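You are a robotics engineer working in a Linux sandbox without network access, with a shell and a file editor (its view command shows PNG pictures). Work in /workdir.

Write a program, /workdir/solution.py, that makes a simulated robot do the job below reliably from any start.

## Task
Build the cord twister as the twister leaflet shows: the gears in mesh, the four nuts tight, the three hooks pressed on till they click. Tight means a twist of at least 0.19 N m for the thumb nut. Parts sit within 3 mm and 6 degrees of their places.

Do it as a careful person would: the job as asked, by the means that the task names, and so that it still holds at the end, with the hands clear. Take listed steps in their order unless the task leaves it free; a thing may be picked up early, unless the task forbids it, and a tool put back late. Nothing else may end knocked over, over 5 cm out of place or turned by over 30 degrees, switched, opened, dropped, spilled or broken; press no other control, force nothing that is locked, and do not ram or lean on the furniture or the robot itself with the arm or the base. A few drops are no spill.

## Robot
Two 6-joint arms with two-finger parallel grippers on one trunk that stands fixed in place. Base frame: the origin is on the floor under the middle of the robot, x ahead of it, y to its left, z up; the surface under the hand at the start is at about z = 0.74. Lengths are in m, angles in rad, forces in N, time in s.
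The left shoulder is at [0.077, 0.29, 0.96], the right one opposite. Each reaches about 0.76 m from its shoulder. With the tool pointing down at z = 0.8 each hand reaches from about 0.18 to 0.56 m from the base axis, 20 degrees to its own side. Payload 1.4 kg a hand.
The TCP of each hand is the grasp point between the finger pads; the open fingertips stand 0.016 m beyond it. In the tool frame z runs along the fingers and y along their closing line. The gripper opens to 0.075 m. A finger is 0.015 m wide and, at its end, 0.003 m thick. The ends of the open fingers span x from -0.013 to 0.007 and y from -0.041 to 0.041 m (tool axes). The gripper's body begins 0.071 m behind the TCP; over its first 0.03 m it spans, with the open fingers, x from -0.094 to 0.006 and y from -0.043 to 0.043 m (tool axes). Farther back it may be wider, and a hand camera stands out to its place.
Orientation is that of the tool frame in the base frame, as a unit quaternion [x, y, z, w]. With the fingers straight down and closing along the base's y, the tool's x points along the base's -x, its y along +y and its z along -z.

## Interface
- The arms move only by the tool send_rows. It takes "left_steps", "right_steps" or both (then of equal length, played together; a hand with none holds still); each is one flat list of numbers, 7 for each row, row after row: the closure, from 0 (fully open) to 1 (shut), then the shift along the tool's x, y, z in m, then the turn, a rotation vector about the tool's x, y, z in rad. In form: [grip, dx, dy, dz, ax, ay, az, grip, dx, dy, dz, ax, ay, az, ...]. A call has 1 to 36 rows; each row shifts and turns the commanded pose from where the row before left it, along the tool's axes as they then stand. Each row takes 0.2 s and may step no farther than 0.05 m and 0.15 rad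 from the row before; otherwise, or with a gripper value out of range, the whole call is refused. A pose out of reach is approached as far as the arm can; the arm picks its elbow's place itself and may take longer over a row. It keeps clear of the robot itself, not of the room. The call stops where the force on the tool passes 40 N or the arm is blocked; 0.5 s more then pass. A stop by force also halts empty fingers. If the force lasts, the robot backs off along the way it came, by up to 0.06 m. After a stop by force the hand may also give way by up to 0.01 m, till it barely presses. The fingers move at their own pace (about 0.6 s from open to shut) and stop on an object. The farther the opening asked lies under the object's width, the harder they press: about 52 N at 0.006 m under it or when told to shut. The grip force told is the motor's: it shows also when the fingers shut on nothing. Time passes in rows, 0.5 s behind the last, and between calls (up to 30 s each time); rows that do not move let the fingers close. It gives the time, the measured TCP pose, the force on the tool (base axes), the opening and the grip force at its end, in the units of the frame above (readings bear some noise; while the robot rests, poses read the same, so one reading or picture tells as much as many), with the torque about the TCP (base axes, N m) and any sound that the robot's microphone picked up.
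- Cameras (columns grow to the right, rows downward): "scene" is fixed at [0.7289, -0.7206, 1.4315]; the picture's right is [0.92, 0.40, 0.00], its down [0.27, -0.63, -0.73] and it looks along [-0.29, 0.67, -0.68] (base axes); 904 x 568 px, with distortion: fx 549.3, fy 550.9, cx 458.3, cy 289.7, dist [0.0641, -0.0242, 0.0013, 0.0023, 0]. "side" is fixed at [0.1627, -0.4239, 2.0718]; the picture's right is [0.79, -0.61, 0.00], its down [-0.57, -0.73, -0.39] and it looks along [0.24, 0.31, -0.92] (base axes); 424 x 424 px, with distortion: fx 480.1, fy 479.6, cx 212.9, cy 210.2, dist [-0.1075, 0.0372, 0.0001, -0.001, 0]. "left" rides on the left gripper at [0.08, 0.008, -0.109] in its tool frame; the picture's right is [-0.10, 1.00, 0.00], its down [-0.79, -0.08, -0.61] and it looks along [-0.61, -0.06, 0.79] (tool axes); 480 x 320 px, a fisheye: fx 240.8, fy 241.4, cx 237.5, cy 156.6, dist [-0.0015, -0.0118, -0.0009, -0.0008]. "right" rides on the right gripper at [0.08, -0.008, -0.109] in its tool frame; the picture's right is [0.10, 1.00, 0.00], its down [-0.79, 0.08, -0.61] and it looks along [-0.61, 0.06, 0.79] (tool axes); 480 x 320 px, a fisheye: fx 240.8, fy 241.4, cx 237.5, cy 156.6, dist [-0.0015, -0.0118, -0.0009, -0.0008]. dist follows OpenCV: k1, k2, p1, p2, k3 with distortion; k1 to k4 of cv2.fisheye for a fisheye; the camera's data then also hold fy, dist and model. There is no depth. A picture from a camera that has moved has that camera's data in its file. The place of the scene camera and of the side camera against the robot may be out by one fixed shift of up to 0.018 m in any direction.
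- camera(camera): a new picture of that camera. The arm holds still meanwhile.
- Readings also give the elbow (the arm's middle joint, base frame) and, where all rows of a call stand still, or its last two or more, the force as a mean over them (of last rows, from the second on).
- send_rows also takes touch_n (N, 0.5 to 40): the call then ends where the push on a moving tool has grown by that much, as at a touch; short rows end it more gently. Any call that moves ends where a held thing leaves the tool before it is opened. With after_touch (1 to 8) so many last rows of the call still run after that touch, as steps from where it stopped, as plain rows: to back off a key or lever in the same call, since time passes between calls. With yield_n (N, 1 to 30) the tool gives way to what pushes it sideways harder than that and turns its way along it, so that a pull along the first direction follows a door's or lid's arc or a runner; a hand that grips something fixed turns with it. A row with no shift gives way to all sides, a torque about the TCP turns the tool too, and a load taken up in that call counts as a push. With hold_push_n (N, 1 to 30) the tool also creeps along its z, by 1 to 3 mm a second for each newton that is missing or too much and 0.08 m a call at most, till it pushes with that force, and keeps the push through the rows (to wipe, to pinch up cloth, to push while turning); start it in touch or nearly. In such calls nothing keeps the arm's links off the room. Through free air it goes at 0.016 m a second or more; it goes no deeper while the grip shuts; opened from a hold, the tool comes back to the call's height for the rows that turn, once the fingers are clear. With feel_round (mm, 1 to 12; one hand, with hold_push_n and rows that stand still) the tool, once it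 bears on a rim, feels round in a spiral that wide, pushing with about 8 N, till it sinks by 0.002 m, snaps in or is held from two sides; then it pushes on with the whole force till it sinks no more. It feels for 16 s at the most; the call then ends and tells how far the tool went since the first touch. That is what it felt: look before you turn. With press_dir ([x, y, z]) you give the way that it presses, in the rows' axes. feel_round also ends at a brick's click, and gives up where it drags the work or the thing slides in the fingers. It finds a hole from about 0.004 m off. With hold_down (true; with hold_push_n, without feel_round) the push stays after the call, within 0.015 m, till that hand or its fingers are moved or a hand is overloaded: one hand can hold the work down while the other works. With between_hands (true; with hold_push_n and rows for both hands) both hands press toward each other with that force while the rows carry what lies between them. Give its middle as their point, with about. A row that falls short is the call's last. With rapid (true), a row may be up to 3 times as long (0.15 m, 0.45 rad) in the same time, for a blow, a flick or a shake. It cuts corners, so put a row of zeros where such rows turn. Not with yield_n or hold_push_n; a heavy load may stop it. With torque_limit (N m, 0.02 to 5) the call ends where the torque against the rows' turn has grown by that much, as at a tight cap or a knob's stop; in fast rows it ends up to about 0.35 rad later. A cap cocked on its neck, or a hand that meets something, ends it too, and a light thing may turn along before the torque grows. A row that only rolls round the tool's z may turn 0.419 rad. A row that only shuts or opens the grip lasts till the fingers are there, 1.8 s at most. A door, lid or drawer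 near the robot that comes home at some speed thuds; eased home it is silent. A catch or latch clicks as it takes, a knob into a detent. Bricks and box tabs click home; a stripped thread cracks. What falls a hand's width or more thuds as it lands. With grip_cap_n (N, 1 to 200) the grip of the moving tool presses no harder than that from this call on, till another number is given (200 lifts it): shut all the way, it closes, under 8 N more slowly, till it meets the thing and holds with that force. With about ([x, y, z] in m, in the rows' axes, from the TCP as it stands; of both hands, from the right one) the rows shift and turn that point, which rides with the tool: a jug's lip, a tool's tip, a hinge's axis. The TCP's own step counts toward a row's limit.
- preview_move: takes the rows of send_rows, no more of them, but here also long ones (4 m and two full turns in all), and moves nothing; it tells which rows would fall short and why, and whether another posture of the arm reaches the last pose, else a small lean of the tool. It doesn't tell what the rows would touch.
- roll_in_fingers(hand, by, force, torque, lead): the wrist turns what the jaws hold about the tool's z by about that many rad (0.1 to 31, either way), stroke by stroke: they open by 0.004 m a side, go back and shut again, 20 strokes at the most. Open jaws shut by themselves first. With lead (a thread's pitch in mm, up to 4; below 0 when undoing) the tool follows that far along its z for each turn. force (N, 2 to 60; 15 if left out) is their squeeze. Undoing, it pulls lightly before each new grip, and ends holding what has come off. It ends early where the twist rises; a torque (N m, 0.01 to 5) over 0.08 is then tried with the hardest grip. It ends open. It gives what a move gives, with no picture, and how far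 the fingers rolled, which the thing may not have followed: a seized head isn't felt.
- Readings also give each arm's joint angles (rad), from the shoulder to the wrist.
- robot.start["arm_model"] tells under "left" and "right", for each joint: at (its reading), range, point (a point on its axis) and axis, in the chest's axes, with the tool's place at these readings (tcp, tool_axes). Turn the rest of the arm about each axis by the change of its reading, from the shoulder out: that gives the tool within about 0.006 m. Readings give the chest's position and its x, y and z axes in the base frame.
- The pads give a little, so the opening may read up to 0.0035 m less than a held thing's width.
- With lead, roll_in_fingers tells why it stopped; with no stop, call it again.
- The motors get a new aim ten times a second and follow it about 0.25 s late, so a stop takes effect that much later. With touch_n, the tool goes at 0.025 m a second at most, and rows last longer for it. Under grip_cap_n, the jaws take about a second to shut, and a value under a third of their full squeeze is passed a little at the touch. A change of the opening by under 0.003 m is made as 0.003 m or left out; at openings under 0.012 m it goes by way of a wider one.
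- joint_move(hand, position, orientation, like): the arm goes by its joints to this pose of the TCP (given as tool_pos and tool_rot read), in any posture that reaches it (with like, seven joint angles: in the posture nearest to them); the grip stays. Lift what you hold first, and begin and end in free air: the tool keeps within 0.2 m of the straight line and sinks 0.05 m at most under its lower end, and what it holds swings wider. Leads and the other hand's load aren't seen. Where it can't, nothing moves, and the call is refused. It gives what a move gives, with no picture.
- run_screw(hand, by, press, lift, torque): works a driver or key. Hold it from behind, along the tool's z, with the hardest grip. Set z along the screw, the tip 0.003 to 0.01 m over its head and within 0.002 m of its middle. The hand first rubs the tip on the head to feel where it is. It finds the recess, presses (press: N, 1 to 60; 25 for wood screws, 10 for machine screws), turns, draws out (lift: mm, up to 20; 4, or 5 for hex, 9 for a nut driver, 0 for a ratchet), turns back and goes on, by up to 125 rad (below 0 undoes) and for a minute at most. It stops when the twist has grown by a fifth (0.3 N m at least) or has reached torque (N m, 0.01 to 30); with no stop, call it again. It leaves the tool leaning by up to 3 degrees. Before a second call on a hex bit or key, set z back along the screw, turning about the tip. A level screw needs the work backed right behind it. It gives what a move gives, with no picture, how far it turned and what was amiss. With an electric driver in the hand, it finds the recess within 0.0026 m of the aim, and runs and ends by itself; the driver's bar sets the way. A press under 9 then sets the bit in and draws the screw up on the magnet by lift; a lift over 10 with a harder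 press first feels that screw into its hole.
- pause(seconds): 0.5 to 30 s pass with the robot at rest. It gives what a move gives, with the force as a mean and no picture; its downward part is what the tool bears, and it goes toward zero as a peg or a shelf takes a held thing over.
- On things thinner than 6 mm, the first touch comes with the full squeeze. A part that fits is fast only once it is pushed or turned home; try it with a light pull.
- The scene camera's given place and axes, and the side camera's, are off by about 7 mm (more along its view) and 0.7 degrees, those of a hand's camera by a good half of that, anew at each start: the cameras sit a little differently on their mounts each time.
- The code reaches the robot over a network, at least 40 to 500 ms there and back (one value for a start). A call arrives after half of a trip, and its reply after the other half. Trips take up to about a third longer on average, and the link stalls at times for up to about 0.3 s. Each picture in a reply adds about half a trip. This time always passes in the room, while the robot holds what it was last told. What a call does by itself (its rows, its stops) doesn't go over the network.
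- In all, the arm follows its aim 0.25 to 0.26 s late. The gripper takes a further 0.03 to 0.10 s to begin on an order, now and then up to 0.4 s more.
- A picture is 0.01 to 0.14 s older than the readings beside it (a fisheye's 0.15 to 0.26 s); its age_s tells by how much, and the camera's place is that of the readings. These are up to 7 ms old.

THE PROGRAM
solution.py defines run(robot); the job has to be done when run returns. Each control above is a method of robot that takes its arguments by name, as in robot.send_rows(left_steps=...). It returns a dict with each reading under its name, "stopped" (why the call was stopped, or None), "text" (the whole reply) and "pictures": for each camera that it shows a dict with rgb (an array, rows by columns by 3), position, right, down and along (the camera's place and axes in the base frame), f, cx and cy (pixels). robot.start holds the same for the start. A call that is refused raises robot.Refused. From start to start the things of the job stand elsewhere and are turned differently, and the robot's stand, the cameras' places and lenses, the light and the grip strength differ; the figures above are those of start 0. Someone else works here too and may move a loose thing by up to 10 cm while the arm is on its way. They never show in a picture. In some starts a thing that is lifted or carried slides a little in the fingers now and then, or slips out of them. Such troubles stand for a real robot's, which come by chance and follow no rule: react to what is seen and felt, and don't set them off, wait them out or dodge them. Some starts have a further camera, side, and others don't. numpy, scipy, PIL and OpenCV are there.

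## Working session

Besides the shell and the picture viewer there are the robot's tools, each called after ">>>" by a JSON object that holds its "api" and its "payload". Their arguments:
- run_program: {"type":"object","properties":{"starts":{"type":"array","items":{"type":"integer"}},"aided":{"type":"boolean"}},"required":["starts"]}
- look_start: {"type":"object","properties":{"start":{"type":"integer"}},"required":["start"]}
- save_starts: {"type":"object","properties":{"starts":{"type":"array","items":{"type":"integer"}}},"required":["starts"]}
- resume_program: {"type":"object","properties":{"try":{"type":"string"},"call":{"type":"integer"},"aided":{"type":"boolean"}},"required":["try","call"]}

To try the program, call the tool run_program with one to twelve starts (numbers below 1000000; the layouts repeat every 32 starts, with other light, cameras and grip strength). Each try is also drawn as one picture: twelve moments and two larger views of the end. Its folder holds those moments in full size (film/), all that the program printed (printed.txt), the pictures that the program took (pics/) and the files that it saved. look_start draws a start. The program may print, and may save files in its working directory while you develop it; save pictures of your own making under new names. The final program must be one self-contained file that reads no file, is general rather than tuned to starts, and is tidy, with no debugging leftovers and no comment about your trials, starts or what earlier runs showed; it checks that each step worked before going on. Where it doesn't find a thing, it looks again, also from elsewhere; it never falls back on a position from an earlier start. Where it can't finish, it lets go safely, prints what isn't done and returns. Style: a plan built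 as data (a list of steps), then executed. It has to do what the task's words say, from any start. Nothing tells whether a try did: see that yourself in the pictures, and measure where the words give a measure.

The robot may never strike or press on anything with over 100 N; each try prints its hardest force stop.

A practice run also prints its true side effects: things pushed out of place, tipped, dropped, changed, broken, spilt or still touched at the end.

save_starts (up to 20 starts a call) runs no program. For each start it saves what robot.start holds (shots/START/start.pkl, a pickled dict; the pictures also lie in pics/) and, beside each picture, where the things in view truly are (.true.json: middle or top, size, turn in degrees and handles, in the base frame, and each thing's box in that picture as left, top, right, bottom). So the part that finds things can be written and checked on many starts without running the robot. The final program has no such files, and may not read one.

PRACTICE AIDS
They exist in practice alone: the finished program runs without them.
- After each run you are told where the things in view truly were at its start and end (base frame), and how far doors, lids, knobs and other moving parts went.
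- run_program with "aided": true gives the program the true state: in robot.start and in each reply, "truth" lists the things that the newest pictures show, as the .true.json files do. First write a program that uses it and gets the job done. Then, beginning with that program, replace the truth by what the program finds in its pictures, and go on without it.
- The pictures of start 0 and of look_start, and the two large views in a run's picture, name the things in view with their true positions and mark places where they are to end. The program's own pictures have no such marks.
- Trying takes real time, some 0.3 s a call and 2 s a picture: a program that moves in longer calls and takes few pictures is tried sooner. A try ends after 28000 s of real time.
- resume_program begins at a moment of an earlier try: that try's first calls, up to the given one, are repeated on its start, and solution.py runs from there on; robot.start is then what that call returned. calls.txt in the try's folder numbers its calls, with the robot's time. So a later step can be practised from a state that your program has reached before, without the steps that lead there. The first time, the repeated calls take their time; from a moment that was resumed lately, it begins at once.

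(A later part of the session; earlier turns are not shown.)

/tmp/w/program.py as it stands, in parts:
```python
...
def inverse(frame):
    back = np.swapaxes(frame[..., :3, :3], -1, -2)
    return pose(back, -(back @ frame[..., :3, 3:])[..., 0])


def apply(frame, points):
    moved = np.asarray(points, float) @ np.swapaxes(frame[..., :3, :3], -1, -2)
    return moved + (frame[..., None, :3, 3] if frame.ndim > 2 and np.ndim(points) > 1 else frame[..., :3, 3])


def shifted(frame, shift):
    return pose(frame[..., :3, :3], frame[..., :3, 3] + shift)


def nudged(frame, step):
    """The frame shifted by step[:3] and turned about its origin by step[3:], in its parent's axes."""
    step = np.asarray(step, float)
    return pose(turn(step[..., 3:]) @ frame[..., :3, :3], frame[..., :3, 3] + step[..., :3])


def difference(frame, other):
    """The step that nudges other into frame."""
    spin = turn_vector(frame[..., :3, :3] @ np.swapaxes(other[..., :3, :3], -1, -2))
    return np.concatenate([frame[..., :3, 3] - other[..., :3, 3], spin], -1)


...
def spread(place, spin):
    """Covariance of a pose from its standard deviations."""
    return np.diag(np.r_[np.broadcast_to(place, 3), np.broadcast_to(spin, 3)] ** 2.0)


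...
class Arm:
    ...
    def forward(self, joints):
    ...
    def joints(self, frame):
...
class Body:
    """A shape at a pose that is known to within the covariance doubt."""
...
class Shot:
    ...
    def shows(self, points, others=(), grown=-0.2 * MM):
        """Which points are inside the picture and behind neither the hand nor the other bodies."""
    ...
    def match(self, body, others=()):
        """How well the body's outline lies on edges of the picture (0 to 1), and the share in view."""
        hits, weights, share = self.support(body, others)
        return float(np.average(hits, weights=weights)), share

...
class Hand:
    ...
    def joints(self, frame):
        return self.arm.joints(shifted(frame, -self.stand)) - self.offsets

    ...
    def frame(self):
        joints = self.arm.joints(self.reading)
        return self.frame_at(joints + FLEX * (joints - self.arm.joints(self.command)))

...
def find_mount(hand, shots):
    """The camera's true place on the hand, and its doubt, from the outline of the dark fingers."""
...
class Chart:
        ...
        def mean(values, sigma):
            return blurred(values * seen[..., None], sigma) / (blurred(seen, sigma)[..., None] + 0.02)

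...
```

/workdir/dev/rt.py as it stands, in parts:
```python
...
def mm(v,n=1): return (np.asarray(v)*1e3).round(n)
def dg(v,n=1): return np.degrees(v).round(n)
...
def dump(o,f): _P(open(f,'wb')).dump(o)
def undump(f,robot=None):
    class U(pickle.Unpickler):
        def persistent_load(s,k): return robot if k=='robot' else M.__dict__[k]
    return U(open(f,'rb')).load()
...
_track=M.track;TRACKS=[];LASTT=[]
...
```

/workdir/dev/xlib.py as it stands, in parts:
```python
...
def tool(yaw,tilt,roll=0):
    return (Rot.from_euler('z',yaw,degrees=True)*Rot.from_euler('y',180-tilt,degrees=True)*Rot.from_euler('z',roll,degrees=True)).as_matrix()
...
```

View /workdir/v/m.png

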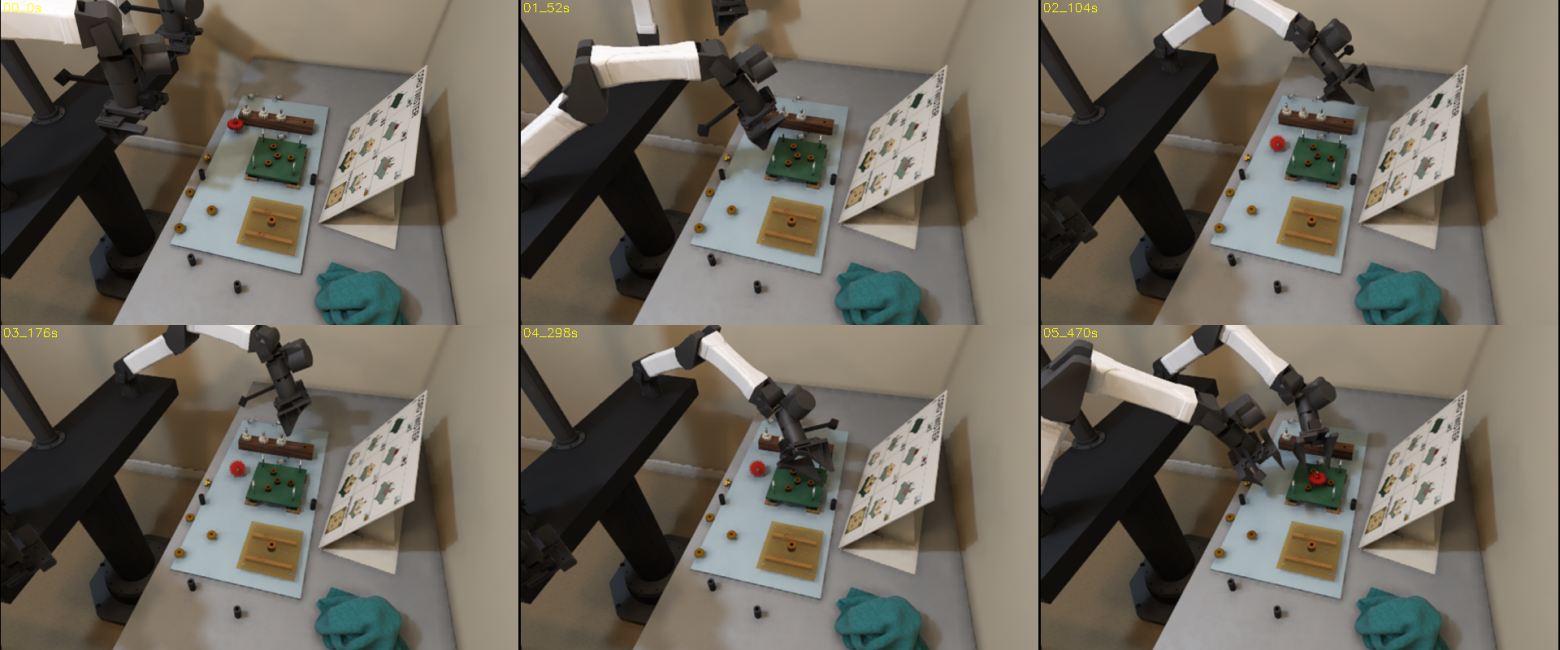

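```bash
cd /workdir && cat src/e_vision.py | sed -n 1,200p; cat dev/off.py; head -c 600 runs/039_start62/calls.txt; ls runs/039_start62/pics | head -4
```

```text
# ---------------------------------------------------------------- pictures

# How many pixels white spreads into black in a picture.
BLOOM = 0.7


class Shot:
    """One picture with its lens, the camera's pose and the bodies of the hand that took it."""

    def __init__(self, picture):
        self.rgb = np.asarray(picture["rgb"])
        self.focal = np.array([picture["f"], picture.get("fy", picture["f"])], float)
        self.centre = np.array([picture["cx"], picture["cy"]], float)
        self.lens = np.array(picture.get("dist", np.zeros(5)), float)
        self.fisheye = picture.get("model") == "fisheye"
        axes = np.array([picture["right"], picture["down"], picture["along"]], float).T
        self.told = pose(Rotation.from_matrix(axes).as_matrix(), picture["position"])
        self.frame, self.blockers = self.told, []
        self.prepare()

    def prepare(self):
        self.image = cv2.GaussianBlur(self.rgb.astype(np.float32), (0, 0), 0.7)
        across, down = (cv2.Sobel(self.image, cv2.CV_32F, *order, scale=1 / 8) for order in ((1, 0), (0, 1)))
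        xx, xy, yy = (across * across).sum(2), (across * down).sum(2), (down * down).sum(2)
        self.grain = np.sqrt(np.median(xx + yy))
        self.slant = np.dstack([xx - yy, 2 * xy]) / (xx + yy + (3 + 2 * self.grain) ** 2)[..., None]

    @property
    def eye(self):
        return self.frame[:3, 3]

    def from_tool(self):
        """The same shot in the axes of its tool."""
        shot, back = copy.copy(self), inverse(self.tool)
        shot.frame, shot.blockers = back @ self.frame, [Body(b.shape, back @ b.frame) for b in self.blockers]
        return shot

    def pixels(self, points):
        local = (np.asarray(points) - self.eye) @ self.frame[:3, :3]
        x, y, z = np.moveaxis(local, -1, 0)
        k = self.lens
        if self.fisheye:
            radius = np.hypot(x, y) + 1e-12
            angle = np.arctan2(radius, z)
            square = np.minimum(angle * angle, 2)
            gain = angle * (1 + square * (k[0] + square * (k[1] + square * (k[2] + square * k[3])))) / radius
            return np.stack([x * gain, y * gain], -1) * self.focal + self.centre
        x, y = x / np.maximum(z, 1e-3), y / np.maximum(z, 1e-3)
        square = np.minimum(x * x + y * y, 1.5)
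        gain = 1 + square * (k[0] + square * (k[1] + square * k[4]))
        return np.stack([x * gain + 2 * k[2] * x * y + k[3] * (square + 2 * x * x),
                         y * gain + 2 * k[3] * x * y + k[2] * (square + 2 * y * y)], -1) * self.focal + self.centre

    def rays(self, pixels):
        matrix = np.array([[self.focal[0], 0, self.centre[0]], [0, self.focal[1], self.centre[1]], [0, 0, 1]])
        straighten = cv2.fisheye.undistortPoints if self.fisheye else cv2.undistortPoints
        flat = straighten(np.array(pixels, float).reshape(-1, 1, 2), matrix, self.lens).reshape(-1, 2)
        return unit(np.c_[flat, np.ones(len(flat))]) @ self.frame[:3, :3].T

    def on_level(self, pixels, z):
        rays = self.rays(pixels)
        return self.eye + rays * ((z - self.eye[2]) / np.minimum(rays[:, 2], -0.02))[:, None]

    def shows(self, points, others=(), grown=-0.2 * MM):
        """Which points are inside the picture and behind neither the hand nor the other bodies."""
        pixels = self.pixels(points)
        seen = ((pixels > 3) & (pixels < np.array(self.rgb.shape[1::-1]) - 4)).all(1)
        if self.fisheye:
            seen &= np.linalg.norm((pixels - self.centre) / self.focal, axis=1) < 1
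        for body, margin in [(b, 1.5 * MM) for b in self.blockers] + [(b, grown) for b in others]:
            if seen.any():
                rays, centre = points[seen] - self.eye, body.middle - self.eye
                along = np.clip(rays @ centre / (rays * rays).sum(1), 0, 1)
                near = np.linalg.norm(along[:, None] * rays - centre, axis=1) < body.shape.radius + 2 * abs(margin)
                if near.any():
                    near = np.flatnonzero(seen)[near]
                    seen[near] = ~body.hides(self.eye, points[near], grown=margin)
        return seen

    def sample(self, pixels, image=None, smooth=cv2.INTER_LINEAR):
        image = self.image if image is None else image
        pixels = np.asarray(pixels, np.float32)
        flat = pixels.reshape(-1, 1, 2) if pixels.ndim < 3 else pixels
        values = cv2.remap(image, flat, None, smooth, borderMode=cv2.BORDER_REPLICATE)
        return values.reshape(pixels.shape[:-1] + image.shape[2:])

    def outline(self, body, others=()):
        """The body's visible edge points, their pixels and edge normals, and the share in view."""
        eye = apply(inverse(body.frame), self.eye)
        local, directions = body.shape.edges(eye)
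        facing = ~body.shape.hides(eye, local)
        local, directions = local[facing], directions[facing]
        seen = self.shows(apply(body.frame, local), others)
        local, directions = local[seen], directions[seen]
        pixels = self.pixels(apply(body.frame, local))
        along = unit(self.pixels(apply(body.frame, local + 1e-4 * directions)) - pixels)
        return local, pixels, np.c_[-along[:, 1], along[:, 0]], seen.mean()

    def agreement(self, pixels, normals):
        """Per edge point, from 1 on an edge that runs the right way to -1 on one that runs across."""
        double = np.c_[normals[:, 0] ** 2 - normals[:, 1] ** 2, 2 * normals[:, 0] * normals[:, 1]]
        return (self.sample(pixels, self.slant) * double).sum(-1)

    def nearest_edges(self, pixels, normals, sigma):
        """Offsets to the likeliest edge along each normal, and how much each one counts."""
        steps = np.arange(-np.ceil(2.5 * sigma) - 0.5, np.ceil(2.5 * sigma) + 0.51, 0.5)
        lines = pixels[:, None] + steps[:, None] * normals[:, None]
        along = np.c_[normals[:, 1], -normals[:, 0]][:, None]
        colour = sum(self.sample(lines + k * along, smooth=cv2.INTER_CUBIC) for k in (-1, 0, 1)) / 3
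        slope, steps = np.linalg.norm(colour[:, 2:] - colour[:, :-2], axis=2), steps[1:-1]
        peak = (slope[:, 1:-1] >= slope[:, :-2]) & (slope[:, 1:-1] > slope[:, 2:])
        score = peak * np.minimum(slope[:, 1:-1], 25) * np.exp(-0.5 * (steps[1:-1] / sigma) ** 2)
        row, best = np.arange(len(pixels)), score.argmax(1) + 1
        before, top, after = slope[row, best - 1], slope[row, best], slope[row, best + 1]
        offsets = steps[best] + np.clip(0.25 * (before - after) / np.minimum(before - 2 * top + after, -1e-6), -1, 1)
        behind, ahead = (colour[row, np.clip(best + 1 + k, 0, len(steps) + 1)].mean(1) + 5 for k in (-3, 3))
        offsets = offsets + BLOOM * (ahead - behind) / (ahead + behind)
        return offsets, (score.max(1) > 0) * np.clip((top - 1 - self.grain) / 8, 0, 1)

    def hits(self, pixels, normals):
        """Per edge point, how well it lies on an edge of the picture (0 to 1)."""
        offsets, weights = self.nearest_edges(pixels, normals, 1.0)
        straight = self.agreement(pixels + offsets[:, None] * normals, normals)
        return weights * np.exp(-(offsets / 1.1) ** 2) * np.clip(straight * 2, 0, 1)

    def support(self, body, others):
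        """How well the points of the body's outline lie on edges, what each of them counts, and the share in view."""
        _, pixels, normals, share = self.outline(body, others)
        if len(pixels) < 8:
            return np.zeros(1), np.full(1, 1e-9), 0.0
        _, cell, crowd = np.unique(np.round(pixels / 3) @ [1, 1000], return_inverse=True, return_counts=True)
        return self.hits(pixels, normals), 1 / crowd[cell], share

    def match(self, body, others=()):
        """How well the body's outline lies on edges of the picture (0 to 1), and the share in view."""
        hits, weights, share = self.support(body, others)
        return float(np.average(hits, weights=weights)), share

    def evidence(self, body, others=()):
        """How much of the body's outline the picture confirms, less a little for the rest."""
        hits, weights, _ = self.support(body, others)
        return float((hits - 0.15) @ weights)

    def slide(self, body, others=()):
        """The body's frame, moved across the line of sight within its doubt to where it fits best, and that fit."""
        _, pixels, normals, _ = self.outline(body, others)
        if len(pixels) < 8:
            return body.frame, 0.0
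        middle = body.middle
        _, gain = jacobian(lambda step: self.pixels(middle + step), np.zeros(3))
        blur = gain @ body.doubt[:3, :3] @ gain.T + 0.01 * np.eye(2)
        reach = np.minimum(np.ceil(3 * np.sqrt(np.diag(blur) + 1)), 30)
        thin = slice(None, None, 1 + len(pixels) // 120)
        best = np.zeros(2)
        for xs, ys in ([np.arange(-r, r + 1, 2.0) for r in reach], [(-1, 0, 1)] * 2):
            shifts = best + np.stack(grid(xs, ys), -1)
            score = self.agreement(pixels[thin] + shifts[:, None], normals[thin]).mean(1)
            score -= 0.012 * (shifts @ np.linalg.inv(blur + np.eye(2)) * shifts).sum(1)
            best = shifts[score.argmax()]
        return shifted(body.frame, body.doubt[:3, :3] @ gain.T @ np.linalg.solve(blur, best)), float(score.max())


def fit(body, shots, others=(), start=None, sigmas=(2.5, 1.8, 1.3, 1.0, 1.0), noise=1.2):
    """The body's pose and doubt after matching its edges in the shots, weighed against what was known."""
    moved = Body(body.shape, body.frame if start is None else start)
    known = np.linalg.inv(body.doubt)
    normal = known
    for sigma in sigmas:
        found = []
        for shot in shots:
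            local, pixels, normals, _ = shot.outline(moved, others)
            if len(local) >= 8:
                offsets, weights = shot.nearest_edges(pixels, normals, sigma)
                targets = pixels + offsets[:, None] * normals
                weights = weights * np.clip(0.3 + 1.5 * shot.agreement(targets, normals), 0.05, 1)
                found.append((shot, local, normals, targets, weights))
        for _ in range(2):
            normal, pull = known, known @ difference(moved.frame, body.frame)
            for shot, local, normals, targets, weights in found:
                points = apply(moved.frame, local)
                miss, slope = jacobian(lambda s: ((shot.pixels(points + s) - targets) * normals).sum(1), np.zeros(3))
                slope = np.c_[slope, np.cross(points - moved.frame[:3, 3], slope)]
                weights = weights / (1 + (miss / (0.5 * sigma)) ** 2) / noise ** 2
                normal, pull = normal + slope.T @ (weights[:, None] * slope), pull + slope.T @ (weights * miss)
            moved.frame = nudged(moved.frame, -np.linalg.solve(normal, pull))
    moved.doubt = np.linalg.inv(normal)
    return moved


def track(body, shot, others=()):
    """Follows a body into a new shot. Gives the body, how well it matches, and the share in view."""
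    tries = [fit(body, [shot], others, start) for start in (body.frame, shot.slide(body, others)[0])]
    scores = [shot.match(found, others) for found in tries]
    best = int(scores[1][0] > scores[0][0] + 0.02)
    return tries[best], *scores[best]

import os;os.makedirs('/tmp/w',exist_ok=True);os.chdir('/tmp/w')
exec(open('/workdir/dev/rt.py').read())
def upright_crop(s,c,half,n=200,gamma=.75):
    w=unit(c-s.eye);r=unit(np.cross(w,UP));d=np.cross(w,r)
    xs=np.linspace(-half,half,n);Y,X=np.meshgrid(xs,xs,indexing='ij')
    im=s.sample(s.pixels(c+X[...,None]*r+Y[...,None]*d),s.rgb,cv2.INTER_CUBIC)[:,:,::-1].copy()
    im=(255*(im/255.)**gamma).astype(np.uint8)
    cv2.putText(im,'%d'%np.degrees(np.arcsin(-w[2])),(2,12),0,.4,(0,255,255));return im
1 1.0 s joint_move
2 2.0 s joint_move
3 4.8 s send_rows
4 7.5 s send_rows
5 7.9 s camera
6 10.7 s send_rows
7 11.1 s camera
8 14.2 s send_rows
9 14.6 s camera
10 17.3 s send_rows
11 17.7 s camera
12 20.8 s send_rows
13 23.0 s send_rows
14 23.4 s camera
15 26.3 s send_rows
16 26.7 s camera
17 29.7 s send_rows
18 30.1 s camera
19 32.7 s send_rows
20 33.1 s camera
21 38.7 s send_rows
22 39.0 s camera
23 41.6 s send_rows
24 42.0 s camera
25 44.6 s send_rows
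26 45.0 s camera
27 47.8 s send_rows
28 48.2 s camera
29 51.6 s send_rows
30 52.0 s camera
31 55.5 s send_rows
32 55.9 s camera
33 58.9 s send000_left.json
000_left.png
000_right.json
000_right.png
```

```bash
cd /workdir && cat > dev/t80.py <<'E'
# dataset of base views for calibration studies
exec(open('/workdir/dev/off.py').read())
out={}
for s in sys.argv[2:]:
    d=f'/workdir/runs/039_start{s}';c=undump(d+'/cp_1.pkl');rec=[]
    def add(shot,others,tag,held=()):
        if not shot.shows(c.base.frame[None,:3,3])[0] and not shot.shows(apply(c.base.frame,BASE.corners[0])).any(): return
        b,sc,sh=_track(Body(BASE,c.base.frame,spread(.004,.01)),shot,list(others)+list(held))
        b=fit(Body(BASE,b.frame,spread(.01,.05)),[shot],list(others)+list(held),sigmas=(1.5,1,1));sc,sh=shot.match(b,list(others)+list(held))
        if sc>.5 and sh>.35: rec.append(dict(side=shot.hand.side,q=shot.hand.arm.joints(shot.reading),seen=inverse(shot.frame)@b.frame,doubt=b.doubt,tag=tag,sc=sc,sh=sh,err=difference(b.frame,c.base.frame)))
    for k,sh in enumerate(c.survey): add(sh,[],'ov' if k<8 else 'cal')
    for f in sorted(glob.glob(d+'/id/*.pkl'))[:16]:
        for sh in undump(f)[3]: add(sh,[],'id')
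    seenq=[]
    for f in sorted(glob.glob(d+'/ins/*.pkl')):
        load,kind,sh,others,T=undump(f)
        if any(getattr(o,'seat',None) and o.kind is LID for o in others): break
        q=sh.hand.arm.joints(sh.reading)
        if kind is LID or any(abs(q-p).max()<.05 for p in seenq): continue
        seenq.append(q);add(sh,[o for o in others if o.shape is not BASE],'ins',[Body(load.shape,sh.tool@load.frame)])
    mounts=[find_mount(h,[x for x in c.survey[8:] if x.hand is h]) for h in c.hands]
    out[s]=dict(rec=rec,arms=[h.arm for h in c.hands],mounts=mounts,told=[h.told_mount for h in c.hands],base=c.base.frame,fit=[(h.offsets,h.stand,h.mount) for h in c.hands],truth=[t for t in T if 'base' in t['name']])
    print(s,{t:sum(r['tag']==t for r in rec) for t in('ov','cal','id','ins')},flush=True)
dump(out,f'/workdir/dev/calset{sys.argv[1]}.pkl')
E
(python dev/t80.py a 33 37 38 41 50 54 &  python dev/t80.py b 55 56 59 60 62; wait) 2>&1 | tail -15
```

```text
55 {'ov': 6, 'cal': 17, 'id': 19, 'ins': 12}
33 {'ov': 6, 'cal': 16, 'id': 15, 'ins': 12}
37 {'ov': 6, 'cal': 17, 'id': 21, 'ins': 9}
56 {'ov': 6, 'cal': 17, 'id': 20, 'ins': 19}
38 {'ov': 6, 'cal': 17, 'id': 22, 'ins': 11}
59 {'ov': 6, 'cal': 17, 'id': 17, 'ins': 25}
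41 {'ov': 6, 'cal': 17, 'id': 19, 'ins': 8}
60 {'ov': 5, 'cal': 17, 'id': 20, 'ins': 16}
50 {'ov': 6, 'cal': 16, 'id': 23, 'ins': 14}
62 {'ov': 6, 'cal': 16, 'id': 22, 'ins': 13}
54 {'ov': 6, 'cal': 17, 'id': 25, 'ins': 11}
```

```bash
cd /workdir && cat > dev/t81.py <<'E'
exec(open('/workdir/dev/off.py').read())
D={**undump('/workdir/dev/calseta.pkl'),**undump('/workdir/dev/calsetb.pkl')}
for s,d in D.items():
    line=s
    for side in('left','right'):
        for tag in('cal','ov','id','ins'):
            e=np.array([r['err'] for r in d['rec'] if r['tag']==tag and r['side']==side]).reshape(-1,6)
            line+=f' {tag} {np.sqrt((e[:,:3]**2).sum(1).mean())*1e3:.1f}/{np.degrees(np.sqrt((e[:,3:]**2).sum(1).mean())):.2f}' if len(e) else f' {tag} -'
        line+=' |'
    print(line)
for s in('41','59'):
  for r in D[s]['rec']:
    if r['tag']!='id': print(s,r['side'][0],r['tag'],dg(r['q'],0),mm(r['err'][:3]),dg(r['err'][3:],2),round(r['sc'],2))
E
python dev/t81.py | cut -c1-150
```

```text
33 cal 1.1/0.28 ov 4.7/0.62 id 2.3/0.48 ins 2.2/0.44 | cal 1.0/0.32 ov 11.3/0.55 id 5.9/0.40 ins 4.8/1.17 |
37 cal 1.1/0.36 ov 4.8/0.59 id 3.8/0.53 ins 2.2/0.37 | cal 1.1/0.32 ov 10.0/0.73 id 4.4/0.46 ins 2.2/0.92 |
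38 cal 1.0/0.41 ov 5.2/0.64 id 2.9/0.65 ins 2.0/0.58 | cal 1.7/0.46 ov 13.6/0.98 id 5.8/0.52 ins 5.5/0.72 |
41 cal 5.2/1.21 ov 11.4/1.58 id 8.5/1.39 ins 8.3/0.77 | cal 1.0/0.33 ov 6.2/0.47 id 2.5/0.43 ins 1.8/0.28 |
50 cal 1.0/0.37 ov 5.2/0.39 id 1.8/0.29 ins 2.1/0.39 | cal 1.2/0.44 ov 7.7/0.93 id 4.9/0.56 ins 5.8/1.04 |
54 cal 1.5/0.40 ov 4.5/0.83 id 2.5/0.55 ins 2.4/0.72 | cal 1.3/0.48 ov 8.2/0.69 id 6.1/0.43 ins 4.4/0.64 |
55 cal 1.0/0.25 ov 5.1/0.63 id 2.1/0.50 ins 2.8/0.48 | cal 1.1/0.27 ov 10.6/0.82 id 2.5/0.34 ins 5.5/0.60 |
56 cal 1.4/0.39 ov 5.8/0.61 id 2.9/0.38 ins 2.0/0.56 | cal 1.1/0.27 ov 9.8/0.77 id 5.0/0.55 ins 5.0/0.84 |
59 cal 2.1/0.40 ov 7.2/0.61 id 2.1/0.41 ins 2.0/0.60 | cal 3.3/0.74 ov 4.7/0.59 id 5.5/0.67 ins 5.5/0.63 |
60 cal 1.2/0.30 ov 2.8/0.58 id 3.2/0.61 ins 2.3/0.55 | cal 1.7/0.32 ov 7.2/0.40 id 3.2/0.41 ins 5.3/0.53 |
62 cal 1.3/0.26 ov 6.5/0.83 id 2.8/0.54 ins 2.2/0.43 | cal 1.5/0.35 ov 9.3/0.72 id 4.2/0.51 ins 4.1/0.62 |
41 l ov [ 17.  12. 104.  76.   2.   9.] [  3.    0.1 -15.8] [0.95 1.7  0.2 ] 0.78
41 l ov [13. 44. 45. 80. -1.  8.] [ 5.2 -2.8 -7.3] [1.09 0.89 0.26] 0.91
41 l ov [-24.  40.  51.  77.   3. -16.] [ 1.6  1.6 -6.2] [0.95 0.73 0.41] 0.81
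41 r ov [-17.  12. 104.  75.  -2.  -9.] [-6.8  3.2 -4.5] [0.06 0.61 0.21] 0.78
41 r ov [-13.  43.  47.  78.   2.  -8.] [-4.1 -0.9 -4.2] [-0.47 -0.05  0.05] 0.87
41 r ov [24. 41. 51. 77. -3. 15.] [-0.4 -1.9 -0.3] [-0.15  0.03 -0.03] 0.87
41 r cal [  17.   38.   68.   65.   28. -110.] [ 0.3 -0.8 -0.5] [ 0.43 -0.27 -0.13] 0.9
41 r cal [ 26.  18. 107.  27.   9. -97.] [-0.   0.5 -0.4] [ 0.04 -0.23  0.05] 0.93
41 r cal [ 32.  56.  40.  74.   2. -53.] [-0.6  0.7  0. ] [ 0.02 -0.19  0.12] 0.86
41 r cal [ 52.  27.  98.  28. -30. -35.] [-0.1 -0.3  0.8] [-0.1   0.07 -0.29] 0.89
41 r cal [31. 32. 83. 35. -1.  1.] [ 0.3  0.3 -0.8] [-0.02 -0.18 -0.08] 0.89
41 r cal [ 7. 42. 70. 50. 36. 18.] [-0.4  0.4  0.4] [-0.01 -0.4   0.05] 0.73
41 r cal [ 31.   8. 123.  10. -10.  92.] [0.2 0.6 0. ] [-0.08  0.12 -0.11] 0.86
41 r cal [ 42.  42.  60.  68. -28. 109.] [ 0.7 -1.8 -0.5] [ 0.    0.18 -0.33] 0.82
41 l cal [ -46.   55.   35.   79.   28. -109.] [ 2.2  0.9 -0.2] [0.42 0.62 0.27] 0.78
41 l cal [-35.  15. 114.  12.  10. -92.] [ 2.8 -4.  -4.7] [0.24 1.44 0.06] 0.87
41 l cal [-31.  46.  61.  53.  -1. -77.] [ 0.6 -2.1 -4. ] [0.6  1.38 0.25] 0.86
41 l cal [-14.  50.  55.  56. -36. -20.] [-0.2 -4.8 -4.5] [ 0.55  1.65 -0.08] 0.91
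41 l cal [-58.  50.  59.  53.  36.  18.] [ 1.4  0.1 -0.7] [ 0.13 -0.07  0.03] 0.86
41 l cal [-41.  29.  84.  37.   3.  35.] [-0.4 -2.  -3.7] [ 0.26  0.8  -0.06] 0.86
41 l cal [-35.  13. 119.   8. -10.  92.] [ 3.1 -2.3 -7. ] [0.1  1.08 0.22] 0.87
41 l cal [-23.  46.  53.  71. -28. 109.] [-2.9 -2.3 -5. ] [0.41 1.45 0.05] 0.84
41 l cal [-41.  54.  43.  63.   2.  35.] [-1.3 -1.2 -1.7] [0.61 0.69 0.17] 0.85
41 l ins [-40.  57.  55.  39.  27. -32.] [ 2.1 -4.9 -2.7] [0.26 0.39 0.39] 0.88
41 r ins [ 27.  45.  76.  17.   6. -11.] [ 0.2 -0.1  0.1] [-0.01 -0.41  0.04] 0.88
41 l ins [-22.  26. 104.  26.   4.  -2.] [ 6.5 -4.1 -7.6] [0.51 0.71 0.42] 0.88
41 l ins [-33.  51.  61.  42.   3.  -1.] [ 0.8 -5.7 -4.4] [0.19 0.66 0.03] 0.76
41 r ins [28. 41. 77. 34. -1. -2.] [ 0.2 -0.7 -0.9] [ 0.09 -0.19  0.  ] 0.68
41 r ins [28. 43. 75. 35.  1. -6.] [ 0.4 -1.6 -0.7] [ 0.08 -0.19 -0.04] 0.67
41 r ins [ 23.  23. 124.  -9.  -2.  -1.] [ 0.6  2.  -1.5] [-0.14 -0.19  0.07] 0.82
41 r ins [27. 52. 53. 67. -1.  4.] [-1.9  1.  -0.4] [ 0.1  -0.11  0.24] 0.7
59 l ov [ 17.  12. 104.  75.   2.   9.] [-7.2 -2.9 -6.2] [-0.25  0.43 -0.41] 0.77
59 l ov [13. 43. 47. 78. -1.  8.] [-4.3  2.9 -4.6] [ 0.77 -0.23 -0.08] 0.85
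59 l ov [-24.  40.  52.  76.   3. -15.] [-0.8  2.3 -1.1] [0.15 0.05 0.07] 0.79
59 r ov [-17.  12. 104.  76.  -2.  -9.] [ 2.1  2.9 -6.3] [ 0.53  0.34 -0.39] 0.66
59 r ov [-13.  43.  46.  79.   1.  -8.] [ 0.6  0.9 -1.8] [ 0.01 -0.03  0.07] 0.79
59 r ov [24. 41. 50. 77. -3. 16.] [ 0.2 -2.2 -2.2] [ 0.31  0.6  -0.14] 0.79
59 r cal [ 30.  20. 110.  11.  10. -92.] [ 2.3  1.3 -1.9] [0.48 0.17 0.18] 0.86
59 r cal [ 36.  46.  44.  70.  -2. -75.] [ 0.3  1.1 -1.7] [0.42 0.53 0.12] 0.91
59 r cal [ 50.  41.  76.  35. -29. -38.] [ 2.9  0.2 -3.7] [ 0.45  0.42 -0.06] 0.88
59 r cal [31. 45. 66. 39. -1.  1.] [ 1.7  1.8 -2.3] [0.3  0.24 0.07] 0.84
59 r cal [12. 42. 72. 37. 28. 40.] [ 1.   1.  -0.3] [0.33 0.27 0.22] 0.76
59 r cal [16. 56. 39. 63. 21. 40.] [-0. -1. -4.] [0.35 0.91 0.04] 0.92
59 r cal [ 30.  22. 105.  14.  -9.  92.] [ 2.7 -0.3 -2.6] [0.34 0.78 0.02] 0.88
59 r cal [ 32.  58.  40.  65. -10. 110.] [ 0.5  0.7 -1.7] [0.74 0.79 0.14] 0.84
59 l cal [-28.  55.  45.  60.   5. -93.] [-0.2 -0.1 -0.3] [ 0.   -0.01 -0.05] 0.87
59 l cal [-30.  22. 106.  14.  10. -92.] [ 0.  -0.2 -0. ] [0.17 0.14 0.07] 0.91
59 l cal [-11.  40.  75.  35. -28. -40.] [-0.6 -0.3 -1.1] [ 0.07 -0.26  0.06] 0.83
59 l cal [-19.  54.  39.  63. -19.  -4.] [ 0.7 -0.8 -0.4] [-0.38 -0.26 -0.11] 0.81
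59 l cal [-51.  60.  41.  61.  36.  20.] [-0.2  0.7  0.5] [-0.27  0.27 -0.01] 0.87
59 l cal [-34.  37.  72.  42.   3.  36.] [-0.6 -0.7  0.3] [-0.29  0.04 -0.27] 0.83
59 l cal [-28.  20. 111.  11. -10.  92.] [0.3 1.1 0.7] [-0.04  0.18  0.03] 0.88
59 l cal [-21.  60.  35.  73. -28. 106.] [ 3.1 -2.7  3.7] [-0.71 -0.34 -0.21] 0.87
59 l cal [-44.  28.  98.  18.  18.  56.] [0.1 0.5 0.6] [-0.29  0.09 -0.09] 0.87
59 l ins [-25.   7. 142.  -6.   1.  -4.] [-1.  -0.4  0.4] [ 0.19 -0.13  0.08] 0.74
59 l ins [-31.  61.  45.  41.  15. -26.] [-0.5 -0.9 -0.5] [-0.03 -0.29 -0.05] 0.84
59 r ins [29. 55. 57. 28.  2.  2.] [ 4.1 -0.4 -0.2] [0.36 0.06 0.09] 0.88
59 r ins [-29.   7.  97.  79.   1.   3.] [ 5.6  6.2 -6.5] [ 0.23 -0.16 -0.34] 0.56
59 r ins [ 4. 56. 61. 71.  1.  8.] [ 2.1 -0.7 -1.8] [ 0.14  0.3  -0.29] 0.81
59 r ins [ 24.  58.  60.  22.  27. -21.] [ 2.4  1.8 -0.3] [ 0.38 -0.1   0.28] 0.81
59 l ins [-12.  19. 117.   0.  -7.   6.] [ 1.1  1.2 -1.5] [ 0.08 -0.35  0.28] 0.87
59 l ins [-27.  61.  46.  30.  -0.  -2.] [ 0.8  1.4 -0.5] [-0.24 -0.34  0.22] 0.84
59 r ins [  17.   51.   52.   70.   28. -105.] [ 1.4  1.7 -0.1] [1.02 0.21 0.05] 0.76
59 l ins [-27.  60.  49.  27.   1.  -3.] [ 0.4 -0.3 -0.6] [-0.25 -0.29  0.03] 0.84
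59 l ins [-27.  58.  53.  24.   1.  -3.] [ 1.   0.7 -0. ] [-0.27 -0.31  0.09] 0.85
59 l ins [-27.  57.  56.  20.   1.  -3.] [1.3 0.2 0. ] [-0.32 -0.32  0.07] 0.82
59 r ins [ 31.  37.  92.  26.   6. -88.] [ 1.7  2.  -2.8] [0.53 0.48 0.45] 0.84
59 r ins [ 10.  43.  73.  19.  41. -67.] [ 4.1 -0.8  0.3] [ 0.43 -0.44  0.15] 0.68
59 l ins [-33.  27. 110.  13.  -1.  -1.] [ 2.2 -3.1 -0.5] [ 0.03 -0.42  0.13] 0.68
59 l ins [-15.  67.  45.  24. -56.  44.] [ 2.2 -1.8 -1. ] [-0.62 -0.35 -0.1 ] 0.76
59 l ins [-15.  64.  53.  15. -55.  40.] [ 2.  -1.3 -0.5] [-0.61 -0.42 -0.14] 0.76
59 l ins [-16.  18. 113.  22.   1.  -5.] [ 1.3 -0.3 -1.3] [ 0.17 -0.2  -0.02] 0.85
59 l ins [-26.  56.  49.  46.  -2.   0.] [ 1.1 -0.7 -0.4] [-0.28 -0.22 -0.05] 0.66
59 l ins [-26.  57.  49.  45.  -4.   5.] [ 1.6  0.4 -0.9] [-0.35 -0.26  0.1 ] 0.66
59 r ins [ 44.  37. 109. -13.   6.  -0.] [ 5.5  3.3 -2.7] [ 0.57  0.08 -0.61] 0.78
59 l ins [-15.  35.  79.  12. -40. 107.] [ 3.  -0.2 -0.1] [ 0.14  0.2  -1.27] 0.73
59 r ins [-17.  25. 124.   5.  21. -28.] [ 5.7  1.3 -2.3] [ 0.25 -0.2  -0.05] 0.77
59 l ins [ -6.  14.  93.  50. -38.  99.] [-0.5 -0.4 -0.5] [-0.02  0.02 -1.  ] 0.75
59 r ins [ 23.  32. 118. -35.  17.  -3.] [ 4.6  0.3 -2.1] [ 0.1  -0.32 -0.37] 0.76
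```

```bash
cd /workdir && cat > dev/t82.py <<'E'
exec(open('/workdir/dev/off.py').read())
from scipy.optimize import least_squares
D={**undump('/workdir/dev/calseta.pkl'),**undump('/workdir/dev/calsetb.pkl')}
def diffs(a,b):
    return np.c_[a[:,:3,3]-b[:3,3],Rotation.from_matrix(a[:,:3,:3]@b[:3,:3].T).as_rotvec()]
def setup(d,tags):
    S=[]
    for k,side in enumerate(('left','right')):
        R=[r for r in d['rec'] if r['side']==side and r['tag'] in tags]
        S.append((np.array([r['q'] for r in R]).reshape(-1,6),np.array([r['seen'] for r in R]).reshape(-1,4,4),np.array([np.linalg.cholesky(np.linalg.inv(r['doubt']+spread(.0005,.12*DEG))).T for r in R]).reshape(-1,6,6),R))
    return S
def errs(d,S,x,sag=None):
    B=nudged(d['base'],[*x[:3],0,0,x[3]]);out=[]
    for k,own in enumerate(x[4:].reshape(2,-1)):
        q,seen,W,_=S[k]
        if not len(q): out.append(np.zeros((0,6)));continue
        qq=q+own[:6]+(0 if sag is None else sag(d['arms'][k],q))
        out.append(diffs(shifted(d['arms'][k].forward(qq),own[6:9])@nudged(d['mounts'][k][0],own[9:15])@seen,B))
    return out
def solve(d,S,prior,loose=1,sag=None):
    C=block_diag(np.diag(np.r_[.1,.1,.3*MM,1]**2),np.diag(prior**2),d['mounts'][0][1]*loose**2,np.diag(prior**2),d['mounts'][1][1]*loose**2)
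    L=np.linalg.cholesky(np.linalg.inv(C)).T
    def f(x):
        e=errs(d,S,x,sag);return np.r_[L@x,np.concatenate([np.einsum('vij,vj->vi',S[k][2],e[k]).ravel() for k in(0,1)])]
    r=least_squares(f,np.zeros(34),x_scale=np.sqrt(np.diag(C)).clip(0,.01),loss='soft_l1',f_scale=2.5)
    return r.x,r.cost
def rms(e): return f'{np.sqrt((e[:,:3]**2).sum(1).mean())*1e3:.1f}/{np.degrees(np.sqrt((e[:,3:]**2).sum(1).mean())):.2f}' if len(e) else '-'
P0=np.r_[np.radians([.6,.8,.8,2.5,2.5,2.5]),8*MM,2*MM,1*MM]
if __name__=='__main__':
  for s,d in D.items():
    for tags,P,lo in((['cal'],P0,1),(['cal','ov','id','ins'],np.r_[np.radians([3]*6),[.03]*3],10)):
        x,c=solve(d,setup(d,tags),P,lo)
        print(s,len(tags),f'cost {c:.0f}',*[t+' '+' '.join(map(rms,errs(d,setup(d,[t]),x))) for t in('cal','ov','id','ins')])
        for k in(0,1):
            o=x[4:].reshape(2,15)[k];m=difference(nudged(d['mounts'][k][0],o[9:]),d['told'][k]);m0=difference(d['mounts'][k][0],d['told'][k])
            if len(tags)>1: print('     ',dg(o[:6]),mm(o[6:9]),'mount',mm(m[:3]),dg(m[3:]),'fm',mm(m0[:3]),dg(m0[3:]))
E
time python dev/t82.py | cut -c1-170
```

```text
33 1 cost 38 cal 1.0/0.27 0.9/0.32 ov 4.6/0.62 11.0/0.55 id 2.2/0.48 5.8/0.38 ins 2.1/0.44 4.7/1.16
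33 4 cost 185 cal 1.0/0.36 0.9/0.67 ov 2.2/0.69 3.0/0.60 id 1.6/0.40 2.6/0.43 ins 1.7/0.34 2.8/1.00
      [-2.3  0.7 -0.7 -2.7  0.2 -0.1] [4.5 4.6 2.5] mount [ 0.2 -2.7 -1. ] [-0.1 -0.1  0.1] fm [-0.5 -2.9  1.8] [-0.2  0.1  0.1]
      [-2.5  1.  -0.4  0.6  1.3  2.5] [-4.5 -2.8  1.7] mount [ 2.1  2.3 -6.8] [-0.4 -0.6  1.2] fm [ 1.9  1.1 -3.8] [ 0.  -0.1 -0.1]
37 1 cost 44 cal 0.8/0.31 1.1/0.31 ov 4.3/0.55 10.1/0.74 id 3.4/0.49 4.4/0.47 ins 1.9/0.34 2.3/0.92
37 4 cost 218 cal 1.0/0.49 1.2/0.77 ov 2.7/0.54 2.8/0.65 id 1.7/0.46 1.9/0.67 ins 1.1/0.38 0.9/1.08
      [-0.5  0.3  0.4 -2.7 -0.   0.9] [-6.7  0.   2.9] mount [ 1.6  5.2 -6.4] [ 0.2 -0.1  0.6] fm [ 0.6  2.5 -2.3] [-0.5  0.1  0.2]
      [ 0.   0.9 -0.4  2.2 -1.8 -1. ] [ 7.  -0.  -0.4] mount [1.6 0.3 5.6] [-0.2 -0.   0.3] fm [0.8 0.9 8.9] [ 0.1  0.2 -0.1]
38 1 cost 71 cal 0.9/0.38 1.6/0.43 ov 4.9/0.63 13.1/0.99 id 2.9/0.61 5.7/0.53 ins 1.8/0.54 5.5/0.71
38 4 cost 269 cal 1.1/0.46 1.3/1.01 ov 2.5/0.51 4.6/0.92 id 1.7/0.46 1.9/0.97 ins 1.2/0.35 2.6/0.83
      [-0.6  0.5  0.   0.4  2.1 -0.8] [-4.1  1.3  2. ] mount [ 1.2 -4.7  2.3] [-0.1 -0.1 -0.6] fm [ 1.1 -3.8  5.8] [-0.1  0.2  0.1]
      [ 0.3  1.4 -0.5  1.9 -1.3  2. ] [ 4.4 -1.2  1.7] mount [ 4.3  2.2 -4. ] [-0.2 -0.6  1.3] fm [0.9 0.1 1. ] [ 0.3  0.  -0.2]
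41 1 cost 52 cal 1.2/0.32 1.1/0.27 ov 7.3/0.77 5.6/0.50 id 3.4/0.40 2.2/0.40 ins 2.7/0.41 1.7/0.26
41 4 cost 179 cal 1.4/0.53 1.1/0.39 ov 1.9/0.52 2.0/0.48 id 2.0/0.44 1.1/0.38 ins 1.3/0.40 1.4/0.43
      [-0.4  0.8 -0.5 -5.5 -2.6  0.9] [-10.7   2.5   5.2] mount [ 0.4 -1.7 -3.4] [-0.1  0.1 -0.2] fm [-0.5 -2.3 -0.3] [-0.2  0.2  0.1]
      [-1.9  0.4  0.3  2.   0.8  1.6] [10.6 -1.6  1.1] mount [ 2.3  6.  -1. ] [-0.1 -0.2  1.5] fm [1.3 3.6 2. ] [ 0.1  0.1 -0.2]
50 1 cost 54 cal 1.0/0.36 1.1/0.48 ov 5.1/0.39 7.3/0.94 id 1.7/0.29 4.8/0.58 ins 2.0/0.38 5.6/1.05
50 4 cost 238 cal 0.9/0.42 1.0/0.77 ov 2.8/0.40 3.1/0.94 id 1.1/0.34 2.1/0.66 ins 1.3/0.35 5.1/0.99
      [ 0.7  0.4  0.2 -1.  -1.4 -1.7] [-7.9  3.7  0.9] mount [-0.4 -1.7  2.9] [ 0.1 -0.3 -0.3] fm [-1.9 -0.9  6.2] [-0.   0.1  0. ]
      [ 0.3  0.4  0.7  1.6  0.5 -0.1] [ 8.3 -4.1  2.2] mount [-0.5 -6.4  7.5] [ 0.1 -0.7 -1.6] fm [-0.4 -3.5  9.2] [ 0.4 -0.2 -0.2]
54 1 cost 68 cal 1.1/0.35 1.3/0.47 ov 3.8/0.79 8.0/0.70 id 2.1/0.50 6.1/0.43 ins 2.2/0.65 4.4/0.64
54 4 cost 211 cal 0.9/0.30 1.4/0.75 ov 2.7/0.60 3.1/0.58 id 1.5/0.33 2.0/0.67 ins 1.8/0.34 2.4/0.70
      [-0.2  0.4 -0.4 -2.2  2.2 -2.5] [-12.    2.1  -0. ] mount [ 3.3  6.  -4.8] [-0.5 -0.   0.4] fm [3.2 5.5 0.3] [-0.8  0.2  0.3]
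      [ 1.3  0.7  0.4  0.5 -1.2  0.7] [12.4 -2.7  2.7] mount [-4.8  3.6  2. ] [-0.1 -0.6  0.1] fm [-6.4  3.2  5.4] [-0.  -0.1 -0.1]
55 1 cost 36 cal 0.9/0.25 1.1/0.26 ov 4.9/0.63 10.6/0.82 id 2.0/0.50 2.6/0.34 ins 2.6/0.47 5.5/0.59
55 4 cost 213 cal 1.1/0.48 1.0/0.67 ov 2.7/0.44 3.7/0.86 id 1.3/0.32 1.5/0.73 ins 1.3/0.33 3.4/0.76
      [-1.5  0.3 -0.   1.8  0.8  0.7] [ 5.9 -1.  -0.7] mount [ 3.8 -0.9 -1.5] [ 0.2 -0.3 -0.2] fm [ 2.6 -1.5  2. ] [-0.   0.1  0.1]
      [-1.4  0.9  0.1  1.8  0.  -1.8] [-5.9  2.  -0.6] mount [ 0.1 -1.6 -6.1] [-0.3 -0.1 -1.1] fm [-0.7  1.8 -0.9] [ 0.2  0.2 -0.2]
56 1 cost 56 cal 1.3/0.38 1.1/0.28 ov 5.6/0.60 9.6/0.78 id 2.8/0.35 4.9/0.54 ins 1.9/0.54 4.9/0.84
56 4 cost 246 cal 1.4/0.48 1.0/0.67 ov 2.9/0.65 3.5/0.72 id 1.7/0.34 2.5/0.65 ins 1.2/0.47 3.5/0.73
      [-1.   0.9 -0.1 -0.4 -1.8  0. ] [5.7 3.7 3.4] mount [ 4.6  5.  -5.9] [ 0.2 -0.6  1.1] fm [ 4.   2.2 -3.3] [-0.2 -0.1  0.1]
      [-0.8  0.7 -0.1  0.1 -1.6  2.1] [-5.5 -3.   2.3] mount [-1.2  4.4  1.1] [-0.4 -0.3  0.4] fm [-1.8  3.4  4.6] [-0.1 -0.1 -0.1]
59 1 cost 81 cal 1.7/0.33 1.6/0.31 ov 7.4/0.68 6.3/0.36 id 2.2/0.33 3.9/0.46 ins 2.2/0.60 4.7/0.66
59 4 cost 350 cal 2.1/0.45 1.9/0.45 ov 4.6/0.66 2.8/0.41 id 1.5/0.40 2.5/0.46 ins 1.6/0.58 2.9/0.49
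      [-2.1  1.2 -0.8  3.3  1.9 -1. ] [22.6  0.3  2.3] mount [-9.9  1.8  8. ] [ 0.1 -0.4  0.3] fm [-9.4  1.1  9.5] [-0.1 -0.2  0.1]
      [-1.3  0.8 -0.3 -4.4 -1.1 -1.8] [-22.6   1.4   5.9] mount [-3.1 -2.8 -5.4] [ 0.2 -0.3 -1.2] fm [-4.1 -0.3 -2. ] [ 0.4 -0.1 -0.3]
60 1 cost 62 cal 1.1/0.26 1.6/0.31 ov 2.3/0.52 7.0/0.42 id 2.9/0.55 3.1/0.40 ins 2.1/0.49 5.2/0.53
60 4 cost 177 cal 0.9/0.35 1.5/0.31 ov 0.9/0.35 4.5/0.37 id 1.6/0.20 1.9/0.33 ins 1.5/0.39 4.7/0.30
      [-3.4  0.6  0.2  1.6  0.7 -2.5] [17.   3.5  2.1] mount [ 0.4 -3.4 -2.4] [-0.3 -0.1 -1.6] fm [ 0.1 -0.8  0.5] [-0.5  0.1  0.2]
      [-2.7  0.5 -0.2  0.7 -0.4  0.5] [-17.2  -1.   -1. ] mount [-3.5  1.8 -0.8] [-0.2  0.2  0.4] fm [-3.5  1.8  3.2] [-0.1  0.2 -0.1]
62 1 cost 56 cal 1.2/0.26 1.5/0.34 ov 6.4/0.82 9.1/0.72 id 2.8/0.54 4.2/0.50 ins 2.1/0.43 4.0/0.61
62 4 cost 266 cal 1.2/0.44 1.5/0.61 ov 2.9/0.87 3.6/0.92 id 1.5/0.43 2.6/0.74 ins 1.4/0.44 2.2/0.56
      [-3.   0.9 -0.1  1.4  0.4 -1. ] [15.6  2.2  3.2] mount [ 2.  -6.3 -4.4] [-0.1 -0.5 -1.4] fm [ 0.3 -4.  -1.6] [-0.1 -0.1  0.2]
      [-3.6  0.7  0.2  1.   1.8 -0.9] [-15.7   0.5   2. ] mount [  0.9   1.1 -10. ] [-0.1  0.1 -0.3] fm [ 1.1  2.7 -5.6] [ 0.2  0.1 -0.2]
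real	0m12.239s
user	0m15.749s
sys	0m0.595s
```

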